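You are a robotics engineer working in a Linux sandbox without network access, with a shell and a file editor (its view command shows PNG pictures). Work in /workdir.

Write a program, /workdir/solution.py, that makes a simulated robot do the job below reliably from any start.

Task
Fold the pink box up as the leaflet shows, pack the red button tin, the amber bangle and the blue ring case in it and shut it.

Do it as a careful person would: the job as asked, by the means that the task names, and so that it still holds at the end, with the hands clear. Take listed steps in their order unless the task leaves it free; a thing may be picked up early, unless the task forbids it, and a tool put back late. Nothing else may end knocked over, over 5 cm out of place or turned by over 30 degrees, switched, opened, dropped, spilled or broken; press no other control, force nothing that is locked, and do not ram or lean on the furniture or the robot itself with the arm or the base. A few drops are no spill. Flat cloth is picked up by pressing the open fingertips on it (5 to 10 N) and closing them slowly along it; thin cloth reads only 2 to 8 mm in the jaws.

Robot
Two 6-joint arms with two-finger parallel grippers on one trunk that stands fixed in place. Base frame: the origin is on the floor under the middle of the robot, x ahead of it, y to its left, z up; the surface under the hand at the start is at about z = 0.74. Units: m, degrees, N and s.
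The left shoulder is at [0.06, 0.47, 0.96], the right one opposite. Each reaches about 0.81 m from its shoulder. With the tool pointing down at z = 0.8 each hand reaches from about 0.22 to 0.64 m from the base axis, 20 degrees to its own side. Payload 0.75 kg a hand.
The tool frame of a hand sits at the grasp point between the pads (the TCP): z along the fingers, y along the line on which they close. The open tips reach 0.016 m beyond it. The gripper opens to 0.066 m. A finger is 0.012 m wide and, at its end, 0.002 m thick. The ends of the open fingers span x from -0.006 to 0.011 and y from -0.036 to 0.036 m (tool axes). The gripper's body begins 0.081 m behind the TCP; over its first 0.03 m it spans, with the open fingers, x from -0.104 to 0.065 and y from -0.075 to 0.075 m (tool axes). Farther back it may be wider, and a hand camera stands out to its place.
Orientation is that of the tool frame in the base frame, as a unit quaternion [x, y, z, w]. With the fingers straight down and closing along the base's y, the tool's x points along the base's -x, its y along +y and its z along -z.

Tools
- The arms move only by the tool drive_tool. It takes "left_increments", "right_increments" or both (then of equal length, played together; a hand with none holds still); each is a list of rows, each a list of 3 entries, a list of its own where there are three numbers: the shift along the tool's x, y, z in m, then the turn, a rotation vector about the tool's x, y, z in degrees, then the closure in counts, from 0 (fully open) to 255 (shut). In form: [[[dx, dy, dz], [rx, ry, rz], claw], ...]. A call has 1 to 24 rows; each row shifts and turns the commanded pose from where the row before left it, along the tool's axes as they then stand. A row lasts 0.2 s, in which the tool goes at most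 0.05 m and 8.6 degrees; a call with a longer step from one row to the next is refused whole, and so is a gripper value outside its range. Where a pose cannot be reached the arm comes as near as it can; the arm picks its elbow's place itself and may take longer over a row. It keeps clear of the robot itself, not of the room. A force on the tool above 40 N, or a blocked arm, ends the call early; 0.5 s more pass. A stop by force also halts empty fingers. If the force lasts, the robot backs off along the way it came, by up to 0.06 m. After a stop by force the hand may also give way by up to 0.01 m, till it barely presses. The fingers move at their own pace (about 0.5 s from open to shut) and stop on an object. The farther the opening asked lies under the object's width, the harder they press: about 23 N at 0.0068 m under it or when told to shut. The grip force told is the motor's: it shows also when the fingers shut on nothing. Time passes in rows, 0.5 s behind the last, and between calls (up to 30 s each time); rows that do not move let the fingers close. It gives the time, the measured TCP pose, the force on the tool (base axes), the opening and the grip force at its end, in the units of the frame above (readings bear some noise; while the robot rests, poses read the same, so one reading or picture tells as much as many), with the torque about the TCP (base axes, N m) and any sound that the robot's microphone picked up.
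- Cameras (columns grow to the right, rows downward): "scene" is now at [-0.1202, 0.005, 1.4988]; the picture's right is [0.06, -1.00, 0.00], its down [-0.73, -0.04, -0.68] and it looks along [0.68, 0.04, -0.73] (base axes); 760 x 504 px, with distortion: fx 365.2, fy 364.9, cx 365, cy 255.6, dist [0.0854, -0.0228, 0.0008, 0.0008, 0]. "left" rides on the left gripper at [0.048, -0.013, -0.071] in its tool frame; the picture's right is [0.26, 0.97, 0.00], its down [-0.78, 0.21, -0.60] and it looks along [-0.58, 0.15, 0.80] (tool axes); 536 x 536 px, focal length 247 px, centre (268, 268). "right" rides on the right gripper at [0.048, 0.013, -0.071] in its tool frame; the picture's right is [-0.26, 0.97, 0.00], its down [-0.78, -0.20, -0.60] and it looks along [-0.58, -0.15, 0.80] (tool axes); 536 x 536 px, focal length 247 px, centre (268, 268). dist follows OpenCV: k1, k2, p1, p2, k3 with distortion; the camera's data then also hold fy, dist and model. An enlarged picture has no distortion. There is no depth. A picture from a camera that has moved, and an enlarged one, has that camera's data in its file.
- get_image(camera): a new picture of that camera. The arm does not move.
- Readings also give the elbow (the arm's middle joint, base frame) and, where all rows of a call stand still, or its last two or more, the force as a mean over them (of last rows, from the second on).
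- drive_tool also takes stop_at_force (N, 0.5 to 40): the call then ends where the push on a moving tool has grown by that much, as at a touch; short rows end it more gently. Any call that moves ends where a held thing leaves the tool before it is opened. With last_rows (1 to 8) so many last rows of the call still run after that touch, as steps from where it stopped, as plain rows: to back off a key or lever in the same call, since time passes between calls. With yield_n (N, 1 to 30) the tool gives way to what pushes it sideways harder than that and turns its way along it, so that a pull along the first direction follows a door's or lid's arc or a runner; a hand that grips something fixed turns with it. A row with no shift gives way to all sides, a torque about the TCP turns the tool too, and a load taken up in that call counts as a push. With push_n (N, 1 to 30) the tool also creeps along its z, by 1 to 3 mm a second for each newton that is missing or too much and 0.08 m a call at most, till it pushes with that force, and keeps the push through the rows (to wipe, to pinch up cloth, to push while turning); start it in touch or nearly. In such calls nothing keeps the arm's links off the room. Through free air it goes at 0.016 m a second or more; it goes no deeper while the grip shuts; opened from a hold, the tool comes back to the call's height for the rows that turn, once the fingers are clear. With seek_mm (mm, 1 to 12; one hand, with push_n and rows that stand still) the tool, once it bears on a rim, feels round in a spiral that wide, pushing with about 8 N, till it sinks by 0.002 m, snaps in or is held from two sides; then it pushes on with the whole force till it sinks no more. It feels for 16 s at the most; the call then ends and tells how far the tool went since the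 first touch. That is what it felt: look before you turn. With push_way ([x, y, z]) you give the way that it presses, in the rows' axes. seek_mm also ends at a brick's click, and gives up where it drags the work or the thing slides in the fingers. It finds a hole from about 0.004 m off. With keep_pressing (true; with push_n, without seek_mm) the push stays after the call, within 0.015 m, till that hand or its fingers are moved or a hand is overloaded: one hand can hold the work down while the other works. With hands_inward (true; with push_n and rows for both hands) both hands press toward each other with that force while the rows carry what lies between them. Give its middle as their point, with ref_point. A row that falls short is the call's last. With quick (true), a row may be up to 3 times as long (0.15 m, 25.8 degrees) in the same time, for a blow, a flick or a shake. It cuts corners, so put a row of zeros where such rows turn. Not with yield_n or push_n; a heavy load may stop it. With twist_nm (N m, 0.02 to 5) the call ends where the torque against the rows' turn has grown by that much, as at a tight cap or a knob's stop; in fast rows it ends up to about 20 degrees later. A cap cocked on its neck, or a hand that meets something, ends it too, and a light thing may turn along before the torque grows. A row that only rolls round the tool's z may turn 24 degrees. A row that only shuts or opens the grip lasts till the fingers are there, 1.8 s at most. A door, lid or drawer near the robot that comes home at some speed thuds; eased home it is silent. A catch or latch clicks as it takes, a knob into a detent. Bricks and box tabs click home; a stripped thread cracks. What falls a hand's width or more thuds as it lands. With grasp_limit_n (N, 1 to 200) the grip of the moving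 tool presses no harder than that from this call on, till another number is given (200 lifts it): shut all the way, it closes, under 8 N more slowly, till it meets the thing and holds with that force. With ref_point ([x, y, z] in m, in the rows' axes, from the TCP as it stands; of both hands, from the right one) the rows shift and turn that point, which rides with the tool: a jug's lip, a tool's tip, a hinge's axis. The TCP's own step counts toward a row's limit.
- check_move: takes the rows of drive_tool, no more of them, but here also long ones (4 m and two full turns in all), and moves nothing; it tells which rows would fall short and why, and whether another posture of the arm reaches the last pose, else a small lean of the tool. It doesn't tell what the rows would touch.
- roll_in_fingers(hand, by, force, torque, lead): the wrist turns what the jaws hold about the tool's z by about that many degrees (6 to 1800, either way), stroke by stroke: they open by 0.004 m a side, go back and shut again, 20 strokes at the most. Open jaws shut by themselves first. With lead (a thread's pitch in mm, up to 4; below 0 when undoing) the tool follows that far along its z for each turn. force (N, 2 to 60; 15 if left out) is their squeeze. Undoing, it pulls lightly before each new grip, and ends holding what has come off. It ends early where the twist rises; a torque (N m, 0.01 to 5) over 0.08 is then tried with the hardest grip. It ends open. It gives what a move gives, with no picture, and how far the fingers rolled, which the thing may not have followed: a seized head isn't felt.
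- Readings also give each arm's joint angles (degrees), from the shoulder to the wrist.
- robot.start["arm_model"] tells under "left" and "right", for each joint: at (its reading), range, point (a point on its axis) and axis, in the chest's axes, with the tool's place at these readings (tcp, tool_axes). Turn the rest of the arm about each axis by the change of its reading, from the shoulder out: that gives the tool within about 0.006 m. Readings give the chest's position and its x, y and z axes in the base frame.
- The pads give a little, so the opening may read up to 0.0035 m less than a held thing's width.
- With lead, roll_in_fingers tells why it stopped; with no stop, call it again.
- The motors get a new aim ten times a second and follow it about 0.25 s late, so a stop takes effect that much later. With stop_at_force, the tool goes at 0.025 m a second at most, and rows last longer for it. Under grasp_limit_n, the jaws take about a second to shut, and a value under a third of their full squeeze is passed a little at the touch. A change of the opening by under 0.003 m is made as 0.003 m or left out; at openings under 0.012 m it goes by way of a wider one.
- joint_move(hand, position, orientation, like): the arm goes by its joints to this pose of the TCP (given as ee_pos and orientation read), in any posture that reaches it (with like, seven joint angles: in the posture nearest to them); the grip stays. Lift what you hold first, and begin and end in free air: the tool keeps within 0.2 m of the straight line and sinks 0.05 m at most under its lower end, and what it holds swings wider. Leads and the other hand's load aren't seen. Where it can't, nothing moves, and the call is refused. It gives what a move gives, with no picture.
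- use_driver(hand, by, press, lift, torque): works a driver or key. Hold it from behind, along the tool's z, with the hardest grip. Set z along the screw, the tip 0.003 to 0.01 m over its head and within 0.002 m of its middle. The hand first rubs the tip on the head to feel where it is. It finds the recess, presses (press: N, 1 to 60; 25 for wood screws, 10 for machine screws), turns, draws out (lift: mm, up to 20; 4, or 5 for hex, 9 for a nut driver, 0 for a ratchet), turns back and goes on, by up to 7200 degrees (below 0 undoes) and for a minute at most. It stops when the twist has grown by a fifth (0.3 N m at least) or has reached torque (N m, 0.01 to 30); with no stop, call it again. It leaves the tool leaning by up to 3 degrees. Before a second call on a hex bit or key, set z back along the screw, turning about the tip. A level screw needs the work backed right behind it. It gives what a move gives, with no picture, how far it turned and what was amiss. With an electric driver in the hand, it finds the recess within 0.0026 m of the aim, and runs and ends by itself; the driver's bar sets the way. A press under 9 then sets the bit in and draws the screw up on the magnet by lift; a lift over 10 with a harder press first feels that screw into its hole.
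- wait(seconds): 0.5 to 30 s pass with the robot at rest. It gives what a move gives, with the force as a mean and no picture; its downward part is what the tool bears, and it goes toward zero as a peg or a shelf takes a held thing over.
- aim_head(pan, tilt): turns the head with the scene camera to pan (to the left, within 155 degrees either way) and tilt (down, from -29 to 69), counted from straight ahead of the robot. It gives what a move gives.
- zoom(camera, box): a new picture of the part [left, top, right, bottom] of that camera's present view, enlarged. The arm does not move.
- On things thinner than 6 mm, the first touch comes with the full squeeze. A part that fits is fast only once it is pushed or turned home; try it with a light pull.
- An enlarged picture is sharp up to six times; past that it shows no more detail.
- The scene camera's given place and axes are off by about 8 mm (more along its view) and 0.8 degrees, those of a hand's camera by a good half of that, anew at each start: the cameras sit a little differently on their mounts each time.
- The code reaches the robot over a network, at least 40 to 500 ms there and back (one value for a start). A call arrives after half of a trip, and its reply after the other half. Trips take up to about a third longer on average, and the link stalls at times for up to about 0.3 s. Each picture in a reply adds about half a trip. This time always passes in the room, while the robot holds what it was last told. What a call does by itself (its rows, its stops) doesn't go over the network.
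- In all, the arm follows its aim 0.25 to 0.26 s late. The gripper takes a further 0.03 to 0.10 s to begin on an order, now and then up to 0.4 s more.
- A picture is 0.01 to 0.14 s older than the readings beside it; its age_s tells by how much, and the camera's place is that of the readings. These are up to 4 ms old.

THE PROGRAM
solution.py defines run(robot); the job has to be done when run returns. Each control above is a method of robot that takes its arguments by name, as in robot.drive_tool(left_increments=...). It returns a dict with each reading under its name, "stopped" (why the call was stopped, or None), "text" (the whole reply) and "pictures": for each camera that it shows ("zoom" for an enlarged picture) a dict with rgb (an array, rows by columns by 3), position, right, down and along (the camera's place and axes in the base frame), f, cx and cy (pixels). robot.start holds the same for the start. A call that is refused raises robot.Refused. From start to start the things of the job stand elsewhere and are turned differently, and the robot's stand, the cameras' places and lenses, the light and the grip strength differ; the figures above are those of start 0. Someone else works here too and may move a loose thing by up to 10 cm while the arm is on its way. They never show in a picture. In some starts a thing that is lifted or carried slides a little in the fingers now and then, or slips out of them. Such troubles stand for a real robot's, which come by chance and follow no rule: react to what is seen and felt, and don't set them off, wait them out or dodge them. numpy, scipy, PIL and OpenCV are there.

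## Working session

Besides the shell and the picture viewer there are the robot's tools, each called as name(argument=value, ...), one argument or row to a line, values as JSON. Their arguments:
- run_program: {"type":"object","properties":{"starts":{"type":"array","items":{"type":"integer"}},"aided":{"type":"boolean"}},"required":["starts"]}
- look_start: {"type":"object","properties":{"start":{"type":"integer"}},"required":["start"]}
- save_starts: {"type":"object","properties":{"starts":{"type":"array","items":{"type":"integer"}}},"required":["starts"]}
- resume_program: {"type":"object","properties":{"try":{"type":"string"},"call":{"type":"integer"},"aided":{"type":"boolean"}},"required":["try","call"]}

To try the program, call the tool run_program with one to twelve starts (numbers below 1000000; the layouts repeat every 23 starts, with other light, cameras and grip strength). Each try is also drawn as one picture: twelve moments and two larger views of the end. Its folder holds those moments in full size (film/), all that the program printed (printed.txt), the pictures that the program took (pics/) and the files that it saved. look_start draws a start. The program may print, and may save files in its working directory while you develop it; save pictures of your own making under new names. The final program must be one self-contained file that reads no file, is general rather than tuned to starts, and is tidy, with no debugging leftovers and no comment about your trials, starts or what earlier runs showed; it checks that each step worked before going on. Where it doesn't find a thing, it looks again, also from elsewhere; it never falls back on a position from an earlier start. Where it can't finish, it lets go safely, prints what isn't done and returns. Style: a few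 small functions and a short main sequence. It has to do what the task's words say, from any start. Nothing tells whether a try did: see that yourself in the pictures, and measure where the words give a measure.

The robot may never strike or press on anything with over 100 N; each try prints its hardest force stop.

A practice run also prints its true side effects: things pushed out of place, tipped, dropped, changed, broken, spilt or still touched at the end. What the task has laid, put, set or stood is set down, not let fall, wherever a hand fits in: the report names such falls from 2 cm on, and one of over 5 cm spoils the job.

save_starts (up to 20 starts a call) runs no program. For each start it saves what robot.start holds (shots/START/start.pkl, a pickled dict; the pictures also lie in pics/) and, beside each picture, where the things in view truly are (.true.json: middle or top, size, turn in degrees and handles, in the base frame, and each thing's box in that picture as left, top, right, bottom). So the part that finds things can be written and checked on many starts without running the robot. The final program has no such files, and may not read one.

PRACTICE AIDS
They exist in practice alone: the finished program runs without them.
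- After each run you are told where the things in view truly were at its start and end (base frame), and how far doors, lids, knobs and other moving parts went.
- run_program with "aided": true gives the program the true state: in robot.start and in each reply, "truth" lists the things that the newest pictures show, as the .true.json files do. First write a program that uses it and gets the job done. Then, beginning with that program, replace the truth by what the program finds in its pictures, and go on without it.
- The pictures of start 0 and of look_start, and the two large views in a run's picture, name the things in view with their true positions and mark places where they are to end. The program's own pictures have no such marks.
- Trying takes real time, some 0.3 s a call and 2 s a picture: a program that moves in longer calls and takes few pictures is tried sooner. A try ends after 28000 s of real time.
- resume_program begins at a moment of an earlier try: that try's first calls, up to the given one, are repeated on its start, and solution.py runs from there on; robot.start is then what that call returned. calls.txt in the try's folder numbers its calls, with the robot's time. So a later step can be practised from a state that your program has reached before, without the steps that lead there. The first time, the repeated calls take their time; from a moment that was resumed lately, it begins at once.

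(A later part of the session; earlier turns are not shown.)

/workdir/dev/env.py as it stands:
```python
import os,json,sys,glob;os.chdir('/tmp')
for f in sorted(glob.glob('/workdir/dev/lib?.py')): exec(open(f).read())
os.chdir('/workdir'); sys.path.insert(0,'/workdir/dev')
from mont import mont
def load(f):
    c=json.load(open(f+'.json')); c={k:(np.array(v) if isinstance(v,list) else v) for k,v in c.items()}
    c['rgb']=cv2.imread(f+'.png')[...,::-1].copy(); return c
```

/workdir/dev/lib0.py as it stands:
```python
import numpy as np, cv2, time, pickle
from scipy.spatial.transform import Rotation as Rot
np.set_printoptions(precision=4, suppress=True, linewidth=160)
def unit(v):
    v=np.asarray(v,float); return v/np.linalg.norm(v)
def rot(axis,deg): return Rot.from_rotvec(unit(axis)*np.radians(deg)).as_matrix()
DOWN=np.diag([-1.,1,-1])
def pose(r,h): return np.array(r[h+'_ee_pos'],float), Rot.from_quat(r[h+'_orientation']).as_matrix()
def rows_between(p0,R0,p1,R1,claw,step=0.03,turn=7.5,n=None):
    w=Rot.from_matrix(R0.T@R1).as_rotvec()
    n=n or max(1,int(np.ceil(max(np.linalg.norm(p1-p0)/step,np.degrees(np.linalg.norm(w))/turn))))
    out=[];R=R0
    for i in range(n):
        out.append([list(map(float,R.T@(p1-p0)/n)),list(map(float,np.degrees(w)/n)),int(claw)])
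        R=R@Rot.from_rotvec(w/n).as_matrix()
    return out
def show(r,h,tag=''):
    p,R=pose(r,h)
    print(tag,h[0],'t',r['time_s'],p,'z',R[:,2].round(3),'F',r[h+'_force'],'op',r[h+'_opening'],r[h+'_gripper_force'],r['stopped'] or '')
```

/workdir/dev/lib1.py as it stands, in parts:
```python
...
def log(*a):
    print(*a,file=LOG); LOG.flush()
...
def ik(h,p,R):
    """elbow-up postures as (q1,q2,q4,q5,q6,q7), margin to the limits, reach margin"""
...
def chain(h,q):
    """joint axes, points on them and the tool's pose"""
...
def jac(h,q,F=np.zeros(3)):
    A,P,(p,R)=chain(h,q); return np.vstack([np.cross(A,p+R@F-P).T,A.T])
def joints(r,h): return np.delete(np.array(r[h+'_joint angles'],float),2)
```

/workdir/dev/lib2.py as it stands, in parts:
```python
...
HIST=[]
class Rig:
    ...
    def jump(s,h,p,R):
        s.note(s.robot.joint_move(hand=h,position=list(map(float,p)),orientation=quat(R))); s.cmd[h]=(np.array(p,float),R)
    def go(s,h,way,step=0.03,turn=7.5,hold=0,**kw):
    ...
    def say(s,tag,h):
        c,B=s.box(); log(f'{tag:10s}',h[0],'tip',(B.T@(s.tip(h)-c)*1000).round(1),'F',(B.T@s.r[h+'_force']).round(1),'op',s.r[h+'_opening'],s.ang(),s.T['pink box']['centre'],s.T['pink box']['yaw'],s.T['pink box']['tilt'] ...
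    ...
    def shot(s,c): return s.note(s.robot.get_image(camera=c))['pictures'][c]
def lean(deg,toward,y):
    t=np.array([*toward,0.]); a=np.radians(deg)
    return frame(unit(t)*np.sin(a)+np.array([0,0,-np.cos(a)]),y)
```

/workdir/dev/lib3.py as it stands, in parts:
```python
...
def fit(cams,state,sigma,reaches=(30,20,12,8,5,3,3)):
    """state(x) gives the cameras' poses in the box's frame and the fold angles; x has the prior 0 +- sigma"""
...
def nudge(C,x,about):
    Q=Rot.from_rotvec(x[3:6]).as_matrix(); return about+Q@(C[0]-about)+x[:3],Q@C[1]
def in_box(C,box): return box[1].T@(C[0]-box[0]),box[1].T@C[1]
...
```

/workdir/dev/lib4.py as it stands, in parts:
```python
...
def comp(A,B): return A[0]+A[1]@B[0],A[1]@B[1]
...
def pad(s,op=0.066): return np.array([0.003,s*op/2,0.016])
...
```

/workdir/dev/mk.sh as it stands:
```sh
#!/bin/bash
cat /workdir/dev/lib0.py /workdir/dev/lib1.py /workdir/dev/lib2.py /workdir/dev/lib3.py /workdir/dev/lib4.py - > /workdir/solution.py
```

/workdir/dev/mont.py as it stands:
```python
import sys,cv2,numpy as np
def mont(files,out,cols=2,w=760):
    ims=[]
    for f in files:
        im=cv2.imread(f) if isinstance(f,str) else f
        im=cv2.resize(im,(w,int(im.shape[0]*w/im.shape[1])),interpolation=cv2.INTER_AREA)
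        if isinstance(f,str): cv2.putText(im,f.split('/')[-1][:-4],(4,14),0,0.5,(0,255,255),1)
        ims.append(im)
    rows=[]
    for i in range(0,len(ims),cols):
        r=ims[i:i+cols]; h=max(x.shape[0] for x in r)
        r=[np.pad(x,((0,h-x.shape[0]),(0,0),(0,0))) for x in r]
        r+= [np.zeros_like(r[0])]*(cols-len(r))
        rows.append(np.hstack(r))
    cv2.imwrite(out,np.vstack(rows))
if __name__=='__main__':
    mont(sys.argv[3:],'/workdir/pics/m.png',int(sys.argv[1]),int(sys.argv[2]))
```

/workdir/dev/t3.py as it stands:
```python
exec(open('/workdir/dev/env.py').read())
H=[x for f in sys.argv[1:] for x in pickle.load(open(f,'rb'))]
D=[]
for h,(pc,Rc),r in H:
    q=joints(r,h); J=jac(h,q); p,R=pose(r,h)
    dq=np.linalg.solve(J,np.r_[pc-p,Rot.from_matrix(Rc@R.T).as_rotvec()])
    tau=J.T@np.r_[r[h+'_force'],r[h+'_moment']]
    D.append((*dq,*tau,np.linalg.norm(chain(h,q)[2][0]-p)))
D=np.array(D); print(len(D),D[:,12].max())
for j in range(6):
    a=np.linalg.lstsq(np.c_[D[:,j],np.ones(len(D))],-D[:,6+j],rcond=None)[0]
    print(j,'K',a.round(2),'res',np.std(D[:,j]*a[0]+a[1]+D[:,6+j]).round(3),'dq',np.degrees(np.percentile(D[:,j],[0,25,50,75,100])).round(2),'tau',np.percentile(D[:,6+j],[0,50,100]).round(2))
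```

```bash
cd /workdir; dev/mk.sh <<'E'
def main(g):
    c,B=g.box(); out=[]; rng=np.random.default_rng(1)
    def snap(h):
        cam=g.shot(h); out.append((h,g.cmd[h],{k:v for k,v in g.r.items() if k.startswith(h)},cam,g.box(),g.mount[h]))
        pickle.dump(out,open('cal.pkl','wb'))
    for h,o,sg in(('right','left',-1),('left','right',1)):
        g.jump(o,[0.3,-0.45*sg,1.05],DOWN)
        home=np.array([0.33,0.06*sg,0.87]); g.go(h,[(home,DOWN)])
        for yaw in (0,45,90,130,60,0,-45,-90,-130):
            n=0
            for k in range(30):
                R=rot([*rng.normal(size=2),0],rng.uniform(0,50))@rot([0,0,1],yaw)@DOWN
                p=c+np.array([*rng.uniform(-0.08,0.08,2),rng.uniform(0.07,0.12)]); s=ik(h,p,R); w=p-0.2*R[:,2]
                if not s or s[0][1]<12 or s[0][2]<0.02 or w[0]>0.47 or w[0]<0.27 or s[0][0][4]<25 or abs(s[0][0][3])>75 or R[2,0]>0.4: continue
                g.go(h,[(p,R)]); snap(h); n+=1
                if np.linalg.norm(pose(g.r,h)[0]-p)>0.02 or g.r['stopped']: log('short',h,p,g.r['stopped']); HIST.pop(); g.jump(h,home,DOWN)
                if n==2: break
        g.jump(h,home,DOWN)
        R=lean(30,(0.3,-sg),[0,1,0]); F=pad(sg); p=c+B@[-0.02,0.03*sg,0.03]
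        g.go(h,[(p-R@F,R)]); snap(h); p0=p-R@F+[-0.006,0.006*sg,-0.044]
        g.go(h,[(p0,R)],step=0.005); snap(h)
        for d in([0.012,0,0],[-0.012,0,0],[0,0.012,0],[0,-0.012,0],[0,0,-0.004],[0,0,0.004]):
            g.go(h,[(p0+d,R)],step=0.005); snap(h); g.say('press',h,F)
        g.go(h,[(p0+[0,0,0.05],R)]); snap(h); g.go(h,[(home,DOWN)])
E
cat > dev/t4.py <<'E'
exec(open('/workdir/dev/env.py').read())
for d in sys.argv[1:]:
    res=[]
    for h,cmd,r,cam,box,mount in pickle.load(open(d+'/cal.pkl','rb')):
        T=pose(r,h); C=comp(T,mount)
        x,sd,n,found=fit([cam],lambda x:([in_box(nudge(C,x,T[0]),box)],{}),[0.015]*3+[0.07]*3,(50,40,30,20,12,8,5,3,3))
        res.append((h,joints(r,h),np.r_[r[h+'_force'],r[h+'_moment']],x,sd,n))
        if len(sys.argv)==2: print(h[0],joints(r,h).round(0),np.round(r[h+'_force']),(x[:3]*1000).round(1),np.degrees(x[3:]).round(1),n,(sd[:3]*1000).max().round(1))
    pickle.dump(res,open(d+'/res.pkl','wb'))
E
```

```text
(no output)
```

run_program(
  starts=[3],
  aided=true,
)

```text
start 3: the program ran to its end; ended at 121 s after 121 calls; force stops 0; side effects: none; picture: runs/012_start3/film.png
truly, at the start (base frame, m): pink box middle [0.356, -0.045, 0.741], turned -170.0 degrees; red button tin middle [0.507, 0.164, 0.749], turned -46.0 degrees; pink box inside top [0.357, -0.047, 0.742], turned -170.0 degrees; amber bangle middle [0.285, 0.196, 0.749], turned 30.0 degrees; blue ring case middle [0.37, 0.267, 0.752], turned 160.0 degrees; pink box back wall middle [0.374, -0.146, 0.741], turned to -0.0 degrees (shut 90.0, open 0.0); pink box right side middle [0.246, -0.065, 0.741], turned to -0.0 degrees (shut 90.0, open 0.0); pink box right back ear middle [0.264, -0.165, 0.741],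 turned to 0.0 degrees (shut 90.0, open 0.0); pink box inner wall middle [0.328, 0.112, 0.741], turned to -0.0 degrees (shut 90.0, open 0.0); pink box left side middle [0.467, -0.025, 0.741], turned to -0.0 degrees (shut 90.0, open 0.0); pink box left back ear middle [0.485, -0.125, 0.741], turned to 0.0 degrees (shut 90.0, open 0.0); pink box front wall middle [0.338, 0.055, 0.741], turned to -0.0 degrees (shut 90.0, open 0.0); pink box lid middle [0.392, -0.242, 0.741], turned to 0.0 degrees (shut 90.0, open 0.0); pink box wall top middle [0.333, 0.084, 0.741], turned to -0.0 degrees (shut 90.0, open 0.0); pink box right lid wing middle [0.292, -0.263, 0.741], turned to 0.0 degrees (shut 90.0, open 0.0); pink box right front ear middle [0.228, 0.035, 0.741], turned to -0.0 degrees (shut 90.0, open 0.0)
truly, at the end (base frame, m): pink box middle [0.356, -0.048, 0.741], turned -169.0 degrees; red button tin middle [0.507, 0.164, 0.749], turned -46.0 degrees; pink box inside top [0.356, -0.049, 0.743], turned -169.0 degrees; amber bangle middle [0.285, 0.196, 0.749], turned 30.0 degrees; blue ring case middle [0.37, 0.267, 0.752], turned 160.0 degrees; pink box front wall middle [0.337, 0.052, 0.741], turned to 0.0 degrees (shut 90.0, open 0.0); pink box wall top middle [0.332, 0.081, 0.741], turned to -0.0 degrees (shut 90.0, open 0.0); pink box inner wall middle [0.326, 0.109, 0.741], turned to -0.0 degrees (shut 90.0, open 0.0); pink box right front ear middle [0.227, 0.032, 0.741], turned to 0.0 degrees (shut 90.0, open 0.0); pink box left front ear middle [0.448, 0.073, 0.741], turned to 0.0 degrees (shut 90.0, open 0.0); pink box right side middle [0.245, -0.069, 0.741], turned to 0.1 degrees (shut 90.0, open 0.0); pink box left side middle [0.467, -0.027, 0.741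], turned to 0.0 degrees (shut 90.0, open 0.0); pink box back wall middle [0.374, -0.148, 0.741], turned to -0.0 degrees (shut 90.0, open 0.0); pink box right back ear middle [0.264, -0.168, 0.741], turned to 0.1 degrees (shut 90.0, open 0.0); pink box left back ear middle [0.485, -0.127, 0.741], turned to 0.1 degrees (shut 90.0, open 0.0); pink box lid middle [0.392, -0.244, 0.741], turned to 0.0 degrees (shut 90.0, open 0.0)
truly, parts that move: pink box back wall turns from 90 (shut) to 0 (open) degrees: -0 at the start, -0 to 0.1 on the way, -0 at the end; pink box right side turns from 90 (shut) to 0 (open) degrees: -0 at the start, -0 to 0.1 on the way, 0.1 at the end; pink box right back ear turns from 90 (shut) to 0 (open) degrees: 0 at the start, 0 to 0.1 on the way, 0.1 at the end; pink box inner wall turns from 90 (shut) to 0 (open) degrees: -0 at the start, -0 to -0 on the way, -0 at the end; pink box left side turns from 90 (shut) to 0 (open) degrees: -0 at the start, -0 to -0 on the way, 0 at the end; pink box left back ear turns from 90 (shut) to 0 (open) degrees: 0 at the start, 0 to 0.1 on the way, 0.1 at the end; pink box front wall turns from 90 (shut) to 0 (open) degrees: -0 at the start, -0 to 0.1 on the way, 0 at the end; pink box lid turns from 90 (shut) to 0 (open) degrees: 0 at the start, -0.1 to 0 on the way, 0 at the end
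```

```bash
cd /workdir; d=$(ls -d runs/* | tail -1); grep -v press $d/log.txt; python3 dev/t3.py $d/hist.pkl; python3 dev/t4.py $d
```

```text
short right [ 0.3558 -0.1191  0.8517] None
short left [ 0.3222 -0.0001  0.811 ] None
short left [0.4089 0.0182 0.8236] None
short left [0.4209 0.0129 0.8561] None
short left [ 0.4149 -0.0513  0.8444] None
53 0.0009976313056883582
0 K [63.01  0.04] res 0.349 dq [-1.06 -0.1   0.02  0.16  1.33] tau [-2.01 -0.04  0.96]
1 K [184.69   2.69] res 3.119 dq [-2.35 -0.48 -0.09  0.81  2.5 ] tau [-13.49  -0.04   1.21]
2 K [147.62   0.95] res 1.668 dq [-1.95 -0.59 -0.    0.63  1.91] tau [-8.61 -0.62  1.89]
3 K [-0.53 -0.05] res 0.137 dq [-6.76 -0.25 -0.03  0.4   1.44] tau [-0.32  0.02  0.5 ]
4 K [ 9.8  -0.03] res 1.063 dq [-0.97 -0.33  0.1   0.31  2.71] tau [-2.95  0.36  1.3 ]
5 K [0.15 0.01] res 0.075 dq [-2.03 -0.53  0.06  0.21 23.28] tau [-0.24 -0.    0.27]
r [45. 47. 60.  6. 76. 43.] [-4. -3.  0.] [-2.9  2.6 -0.1] [1.7 0.3 3.7] 87 2.6
r [ 56.  40.  78. -11.  74.  60.] [ 3.  4. -1.] [-1.6 -1.2 -1.2] [1.1 2.7 3.6] 200 0.9
r [52. 31. 94. 22. 61. -4.] [ 2.  2. -1.] [-0.2  1.7  1.2] [3.1 0.4 3.4] 211 1.1
r [58. 34. 81.  4. 77. 12.] [-2. -4. -1.] [-1.5  0.8  0. ] [2.2 2.3 3.8] 242 1.0
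r [ 54.  35.  84.  16.  47. -46.] [1. 0. 1.] [ 0.1 -0.7  0.3] [ 1.1 -0.5  3.5] 160 1.9
r [ 44.  47.  69.  33.  81. -56.] [-3. -4.  0.] [-0.3  0.4  1.9] [ 4.5 -0.2  2.8] 155 2.6
r [ 62.  36.  83. -15.  66. -61.] [ 2.  3. -2.] [-1.6 -1.4 -1.8] [-0.5  2.4  3.7] 230 0.6
r [ 53.  37.  83.  -3.  64. -75.] [-2. -3.  0.] [-1.7 -0.  -0.7] [0.7 1.8 3.8] 198 0.8
r [ 47.  49.  54.  -2.  91. -13.] [-3. -4. -0.] [-2.9  0.  -0.6] [2.2 2.5 3.9] 172 1.5
r [ 53.  49.  54. -10.  85.  -6.] [-1. -0. -2.] [-2.3 -0.4 -1.4] [0.9 2.6 3.9] 154 3.2
r [59. 56. 43. -0. 80. 59.] [-4. -5.  0.] [-1.7  0.2 -1.5] [1.3 0.9 4.2] 107 4.1
r [45. 47. 65. -3. 79. 46.] [ 4.  4. -1.] [-1.8 -0.2 -1.2] [2.2 1.9 3.9] 98 3.9
r [47. 36. 89.  6. 43. 88.] [ 3.  2. -0.] [ 0.7 -1.2 -1.3] [ 0.8 -0.6  3.1] 150 1.5
r [ 47.  57.  46.   3. 108.  92.] [-5. -4. -0.] [-2.5  0.2 -0.3] [3.8 2.5 3.4] 217 1.4
r [ 50.  35.  83.   2.  69. 140.] [ 3.  4. -1.] [-1.6  0.4 -0.8] [1.6 1.  3.8] 186 1.5
r [ 65.  48.  57.   0.  76. 155.] [-2. -5. -0.] [-0.9 -1.2 -0.8] [0.9 1.  4.2] 237 1.0
r [ 66.  48.  56.  -6.  78. 175.] [-2. -3.  0.] [-1.2 -1.6 -0.9] [0.3 1.3 4.3] 201 1.0
r [ 36.  37.  87.  42.  59. 124.] [ 2.  1. -0.] [1.2 0.9 2.8] [ 2.7 -2.5  2.6] 210 1.6
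r [ 52.  30. 107.  34.  19.  18.] [ 1.  1. -0.] [0.8 0.  0.4] [ 0.4 -1.9  2.1] 127 5.3
r [ 52.  33. 109.  53.  13.  -0.] [-6. -9. 27.] [1.6 0.3 0. ] [ 0.2 -2.4  2.1] 130 5.2
r [ 52.  34. 108.  51.  14.   2.] [-10. -10.  28.] [2.1 0.6 0. ] [ 0.2 -2.3  2. ] 131 5.1
r [ 52.  33. 109.  56.  11.  -4.] [ 8.  6. 16.] [ 1.   1.  -0.2] [-0.1 -2.5  1.7] 131 5.3
r [ 52.  34. 107.  48.  13.   6.] [ -7. -13.  28.] [ 1.2  0.5 -0. ] [ 0.  -2.3  2. ] 130 5.1
r [ 52.  33. 110.  59.  13.  -7.] [ 4.  8. 16.] [ 1.8  1.3 -0.3] [ 0.1 -2.4  1.8] 129 5.4
r [ 52.  33. 109.  56.  13.  -2.] [-10. -14.  33.] [ 1.5  1.  -0.1] [ 0.1 -2.4  1.8] 132 5.1
r [ 52.  33. 109.  53.  13.   1.] [-2. -1. 19.] [ 1.2  1.3 -0.1] [ 0.  -2.5  1.7] 131 5.1
r [ 52.  29. 109.  36.  18.  17.] [ 2.  3. -2.] [ 0.3  0.8 -0.1] [ 0.2 -2.3  2.7] 133 5.2
l [55. 32. 92. 23. 48. 41.] [ 3. -3. -1.] [-2.8 -1.4 -6.2] [ 3.2 -2.5 -2.3] 229 0.6
l [ 66.  53.  51. -11.  76.  68.] [-2.  5.  1.] [ 3.9 -2.4  0.3] [ 2.5 -4.7 -0.6] 109 6.4
l [ 61.  50.  64.  -0.  70. 106.] [ 3. -5. -1.] [ 3.7 -2.7 -1.4] [ 3.3 -3.6 -1. ] 112 2.5
l [ 63.  47.  66.   0.  70. 108.] [-2.  4. -0.] [ 2.7 -2.3 -2. ] [ 3.2 -3.9 -1.5] 141 1.4
l [ 56.  36.  92.   7.  30. 140.] [ 3. -4. -2.] [-4.1 -5.6 -4.5] [ 2.9 -1.7 -2.3] 101 2.6
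l [ 64.  39.  77.  -2.  62. 155.] [-2.  4.  1.] [ 3.2 -2.1 -1.5] [ 2.9 -3.4 -1.4] 123 1.8
l [ 64.  39.  79. -15.  54. 175.] [ 1. -2. -0.] [ 2.2 -5.7  0.7] [ 2.6 -3.1 -1.5] 128 2.2
l [ 60.  41.  71. -24.  59. 175.] [-2.  4.  0.] [ 1.9 -6.4  3. ] [ 2.4 -3.2 -1.1] 130 3.5
l [ 62.  46.  67.   0.  69. 122.] [-2.  4. -1.] [ 1.8 -2.3 -2.4] [ 3.4 -4.  -1.5] 126 1.8
l [ 59.  49.  53.  -5.  80. 120.] [-3.  5. -1.] [ 3.9 -2.7 -0.9] [ 3.6 -3.7 -0.2] 139 2.6
l [53. 45. 67. 25. 48. 40.] [-3.  4.  1.] [-4.7 -3.1 -8.8] [ 3.6 -2.7 -1.6] 161 1.7
l [52. 56. 50. 19. 62. 45.] [-4.  5.  1.] [ 1.9  2.5 -2.6] [ 2.7 -0.  -1.7] 67 7.7
l [ 61.  45.  78. -45.  27.  51.] [ 3. -5. -2.] [-4.8 -6.8  6.2] [ 1.1 -1.4 -2.5] 102 8.0
l [ 60.  46.  70. -20.  54.  26.] [-2.  4.  1.] [ 1.3 -7.   1.7] [ 2.2 -3.9 -1.6] 155 2.2
l [ 50.  51.  51.   3.  80. -40.] [-4.  5.  1.] [ 0.9 -2.1 -3. ] [ 3.5 -3.5 -0.4] 260 1.1
l [ 58.  51.  51.   0.  79. -32.] [-1.  0.  2.] [ 2.3 -2.1 -2.5] [ 2.9 -4.  -0.5] 267 0.8
l [  52.   49.   71.   28.   28. -100.] [-0. -0.  2.] [-9.5 -6.7 -7.7] [ 2.5 -1.9 -2.6] 221 1.0
l [ 66.  53.  52.  -1.  77. -64.] [-2.  6.  0.] [ 3.2 -1.9 -2.1] [ 2.  -3.8 -0.4] 155 1.5
l [60. 40. 87. 15. 26. 46.] [ 1. -2.  1.] [-6.2 -6.4 -4.7] [ 2.7 -2.5 -2.5] 144 1.2
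l [60. 42. 88. 21. 19. 40.] [-2.  9. 24.] [-7.9 -5.7 -4.5] [ 2.4 -2.3 -3. ] 137 1.5
l [60. 43. 87. 22. 20. 39.] [-8. 11. 28.] [-8.1 -5.8 -4.5] [ 2.5 -2.2 -2.9] 139 1.4
l [60. 42. 89. 20. 17. 40.] [ 6. -4. 18.] [-7.6 -7.3 -4.4] [ 2.5 -2.1 -2.9] 142 1.5
l [60. 42. 90. 24. 17. 35.] [ 5. -8. 16.] [-8.7 -6.3 -4.4] [ 2.5 -2.  -3.9] 146 1.5
l [60. 44. 86. 18. 20. 42.] [-5. 13. 27.] [-8.1 -6.2 -4.6] [ 2.6 -2.2 -2.9] 138 1.4
l [60. 43. 87. 21. 18. 39.] [ 2. -1. 23.] [-7.8 -7.1 -4.3] [ 2.5 -2.2 -3. ] 145 1.5
l [60. 43. 88. 21. 18. 39.] [ 4. -6. 14.] [-8.1 -6.1 -4.7] [ 2.5 -2.2 -3. ] 144 1.4
l [60. 40. 89. 16. 24. 44.] [ 2. -3. -2.] [-6.1 -5.3 -4.8] [ 2.7 -2.4 -2.8] 124 0.5
```

```bash
cd /workdir; cat > dev/t5.py <<'E'
exec(open('/workdir/dev/env.py').read())
H=pickle.load(open('runs/012_start3/hist.pkl','rb'))
for h,(pc,Rc),r in H[:5]+H[16:29]+H[-10:]:
    q=joints(r,h); J=jac(h,q); p,R=pose(r,h)
    qc=ik(h,pc,Rc)[0][0]; tau=J.T@np.r_[r[h+'_force'],r[h+'_moment']]
    print(h[0],((pc-p)*1000).round(1),(qc-q).round(1),tau.round(1))
R=pickle.load(open('runs/012_start3/res.pkl','rb'))
for h in('right','left'):
  for mode in(0,1):
    A=[];b=[];W=[]
    for hh,q,F,x,sd,n in R:
        if hh!=h or n<90: continue
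        J=jac(h,q); p,Rt=chain(h,q)[2]
        Bx=np.zeros((6,3)); Bx[0,0]=Bx[1,1]=Bx[5,2]=1; Bx[:2,2]=-p[1]-0.045,p[0]-0.356
        M=np.zeros((6,6)); M[:3,:3]=Rt; M[3:,3:]=Rt
        A.append(np.c_[J,Bx,M*mode]); b.append(x); W.append(1/np.hypot(sd,[.0005]*3+[.002]*3))
    A,b,W=map(np.array,(A,b,W)); pr=np.diag(1/np.r_[[.06]*6,.0005,.0005,.006,[.003]*3,[.03]*3])
    z=np.linalg.lstsq(np.vstack([(A*W[...,None]).reshape(-1,15),pr]),np.r_[(b*W).ravel(),np.zeros(15)],rcond=None)[0]
    e=b-A@z; print(h,np.degrees(z[:6]).round(2),(z[9:12]*1000).round(1),np.degrees(z[12:]).round(2),'res',(np.median(abs(e),0)*[1e3,1e3,1e3,57,57,57]).round(2),np.sqrt(np.mean((e*W)**2)).round(2))
E
python3 dev/t5.py
```

```text
r [-3.  -1.  -6.3] [ 0.2  0.2  0.9  0.  -0.9  0.4] [ 0.5 -0.6 -0.6  0.1 -0.2 -0. ]
r [ 0.3  1.3 -0.8] [-0.   0.4 -0.5  0.4  0.2 -0.4] [0.3 0.4 1.3 0.  1.  0. ]
r [ 1.2 -2.6  8.7] [-0.1 -1.3  0.6 -0.6  0.2  0.4] [-0.1 -0.2 -1.4 -0.1 -1.1  0. ]
r [-1.8 -1.5  4.4] [-0.1 -0.8  0.5  0.5  0.2 -0.6] [-0.3 -0.2 -1.1  0.  -0.8 -0. ]
r [-1.2  1.6 -1.4] [ 0.2  0.5 -0.4 -0.1  0.2 -0.2] [-0.3  0.7  1.4 -0.1  0.7 -0. ]
r [-1.   0.4 -1.5] [ 0.2  0.3 -0.2 -0.2  0.1  0.3] [-0.3  0.6  1.4 -0.1  1.  -0. ]
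r [ 15.5 -12.3   0.9] [   0.2    2.    -3.2   -6.     4.7 -337.4] [ 0.2  0.2  0.8  0.1  0.7 -0. ]
r [3.2 2.1 7.7] [-0.2 -0.8  0.1  1.6 -0.5 -1. ] [-0.3 -0.1 -0.4  0.  -0.2  0. ]
r [ -4.6  -6.6 -17.4] [-0.1  1.8  0.4  1.2 -0.4 -1.5] [ -0.2 -10.4  -2.3   0.1   0.5   0. ]
r [  4.6  -9.  -17.2] [-1.1  2.1 -0.2  0.7 -0.1 -2. ] [  0.8 -10.6  -1.4   0.3   1.1   0.3]
r [-17.5  -8.2 -17.4] [0.8 1.1 1.7 0.9 0.5 0.3] [-1.3 -9.5 -8.2  0.2 -1.9 -0.2]
r [ -8.7  -0.9 -17.2] [ 0.6  2.1 -0.2  1.1  0.1 -1.3] [ -1.  -10.4  -1.3  -0.    0.4   0.1]
r [ -4.  -16.5 -17.5] [-0.9  1.1  1.7  0.9  0.  -0.6] [ 0.9 -9.3 -7.8  0.5 -0.9 -0.1]
r [ -5.4  -5.3 -21.3] [ 0.1  2.5 -0.1  0.8 -0.3 -1.5] [ -0.1 -12.1  -1.4   0.1   0.9   0.1]
r [ -5.3  -5.4 -13.1] [ 0.   1.3  0.4 -0.   0.3 -0.3] [ 0.3 -8.8 -4.2  0.3 -0.4 -0. ]
r [ 2.6  2.8 14.7] [-0.1 -1.8  0.1 -0.2  0.2 -0.1] [-0.   0.6 -0.7  0.  -0.4 -0. ]
r [2.  2.9 7.4] [ 0.1 -0.5 -0.7 -0.3  0.3  0.2] [0.5 0.4 1.1 0.2 0.6 0. ]
l [ 1.9 -5.7  7.6] [ 0.2 -0.1 -1.3 -0.1  0.4  0.4] [ 0.2 -0.4  0.5 -0.   0.6 -0. ]
l [ 0.6 -2.6  3.6] [-0.  -0.2 -0.   1.2 -0.5 -1.1] [ 0.1 -0.9 -1.   0.  -0.3 -0. ]
l [ -7.3   6.9 -21.3] [ 0.3  1.8  0.6  0.1 -0.3  0.2] [ -1.2 -11.6  -4.   -0.1  -0.2  -0. ]
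l [  3.3   8.7 -21.2] [-0.7  2.2 -0.3 -0.3  0.  -0.5] [  1.  -12.6  -3.3   0.3   0.6   0.1]
l [-20.3   7.4 -21.4] [ 1.3  1.2  1.6 -0.1  0.6  1.6] [ -2.  -11.1  -8.   -0.1  -2.8  -0.2]
l [ -7.2  16.2 -21.5] [-0.3  1.1  1.8 -0.1  0.8  0.8] [ -0.5 -10.7  -8.6   0.2  -3.   -0.2]
l [-10.5   2.  -21.3] [ 0.9  2.2 -0.2 -0.3  0.   0.6] [ -0.8 -12.3  -3.2  -0.    0.4   0. ]
l [-10.6  12.9 -25.3] [ 0.2  1.6  1.6 -0.1  0.4  0.7] [ -0.9 -13.5  -8.1   0.1  -2.2  -0.1]
l [ -9.8  11.9 -17.7] [ 0.1  0.8  1.4 -0.5  1.   1.3] [-0.2 -9.4 -7.3  0.2 -2.5 -0.1]
l [ 1.6 -5.6 19.5] [ 0.1 -2.  -0.1 -0.3  0.   0.5] [-0.2  0.6 -0.5  0.  -0.4  0. ]
l [ 5.3 -4.7 21.3] [-0.1 -2.  -0.8 -0.4  0.3  0. ] [-0.   0.6  0.3  0.  -0.1  0. ]
right [-0.57 -0.03  0.16  1.79 -0.23 -5.51] [0. 0. 0.] [0. 0. 0.] res [1.06 0.68 0.34 0.32 0.35 0.13] 0.66
right [-0.52 -0.28  0.3   1.66 -0.17 -4.36] [-0.2 -0.1  1.7] [-0.4   0.   -1.09] res [0.65 0.74 0.31 0.06 0.13 0.15] 0.43
left [ 1.47  0.8  -1.08 -5.04  1.05  1.23] [0. 0. 0.] [0. 0. 0.] res [0.51 0.98 0.31 0.32 0.18 0.17] 0.89
left [ 1.54  1.34 -1.6  -4.94  1.    1.29] [-0.9 -0.2 -2.6] [-0.39 -0.32 -0.32] res [0.48 0.7  0.3  0.1  0.07 0.14] 0.58
```

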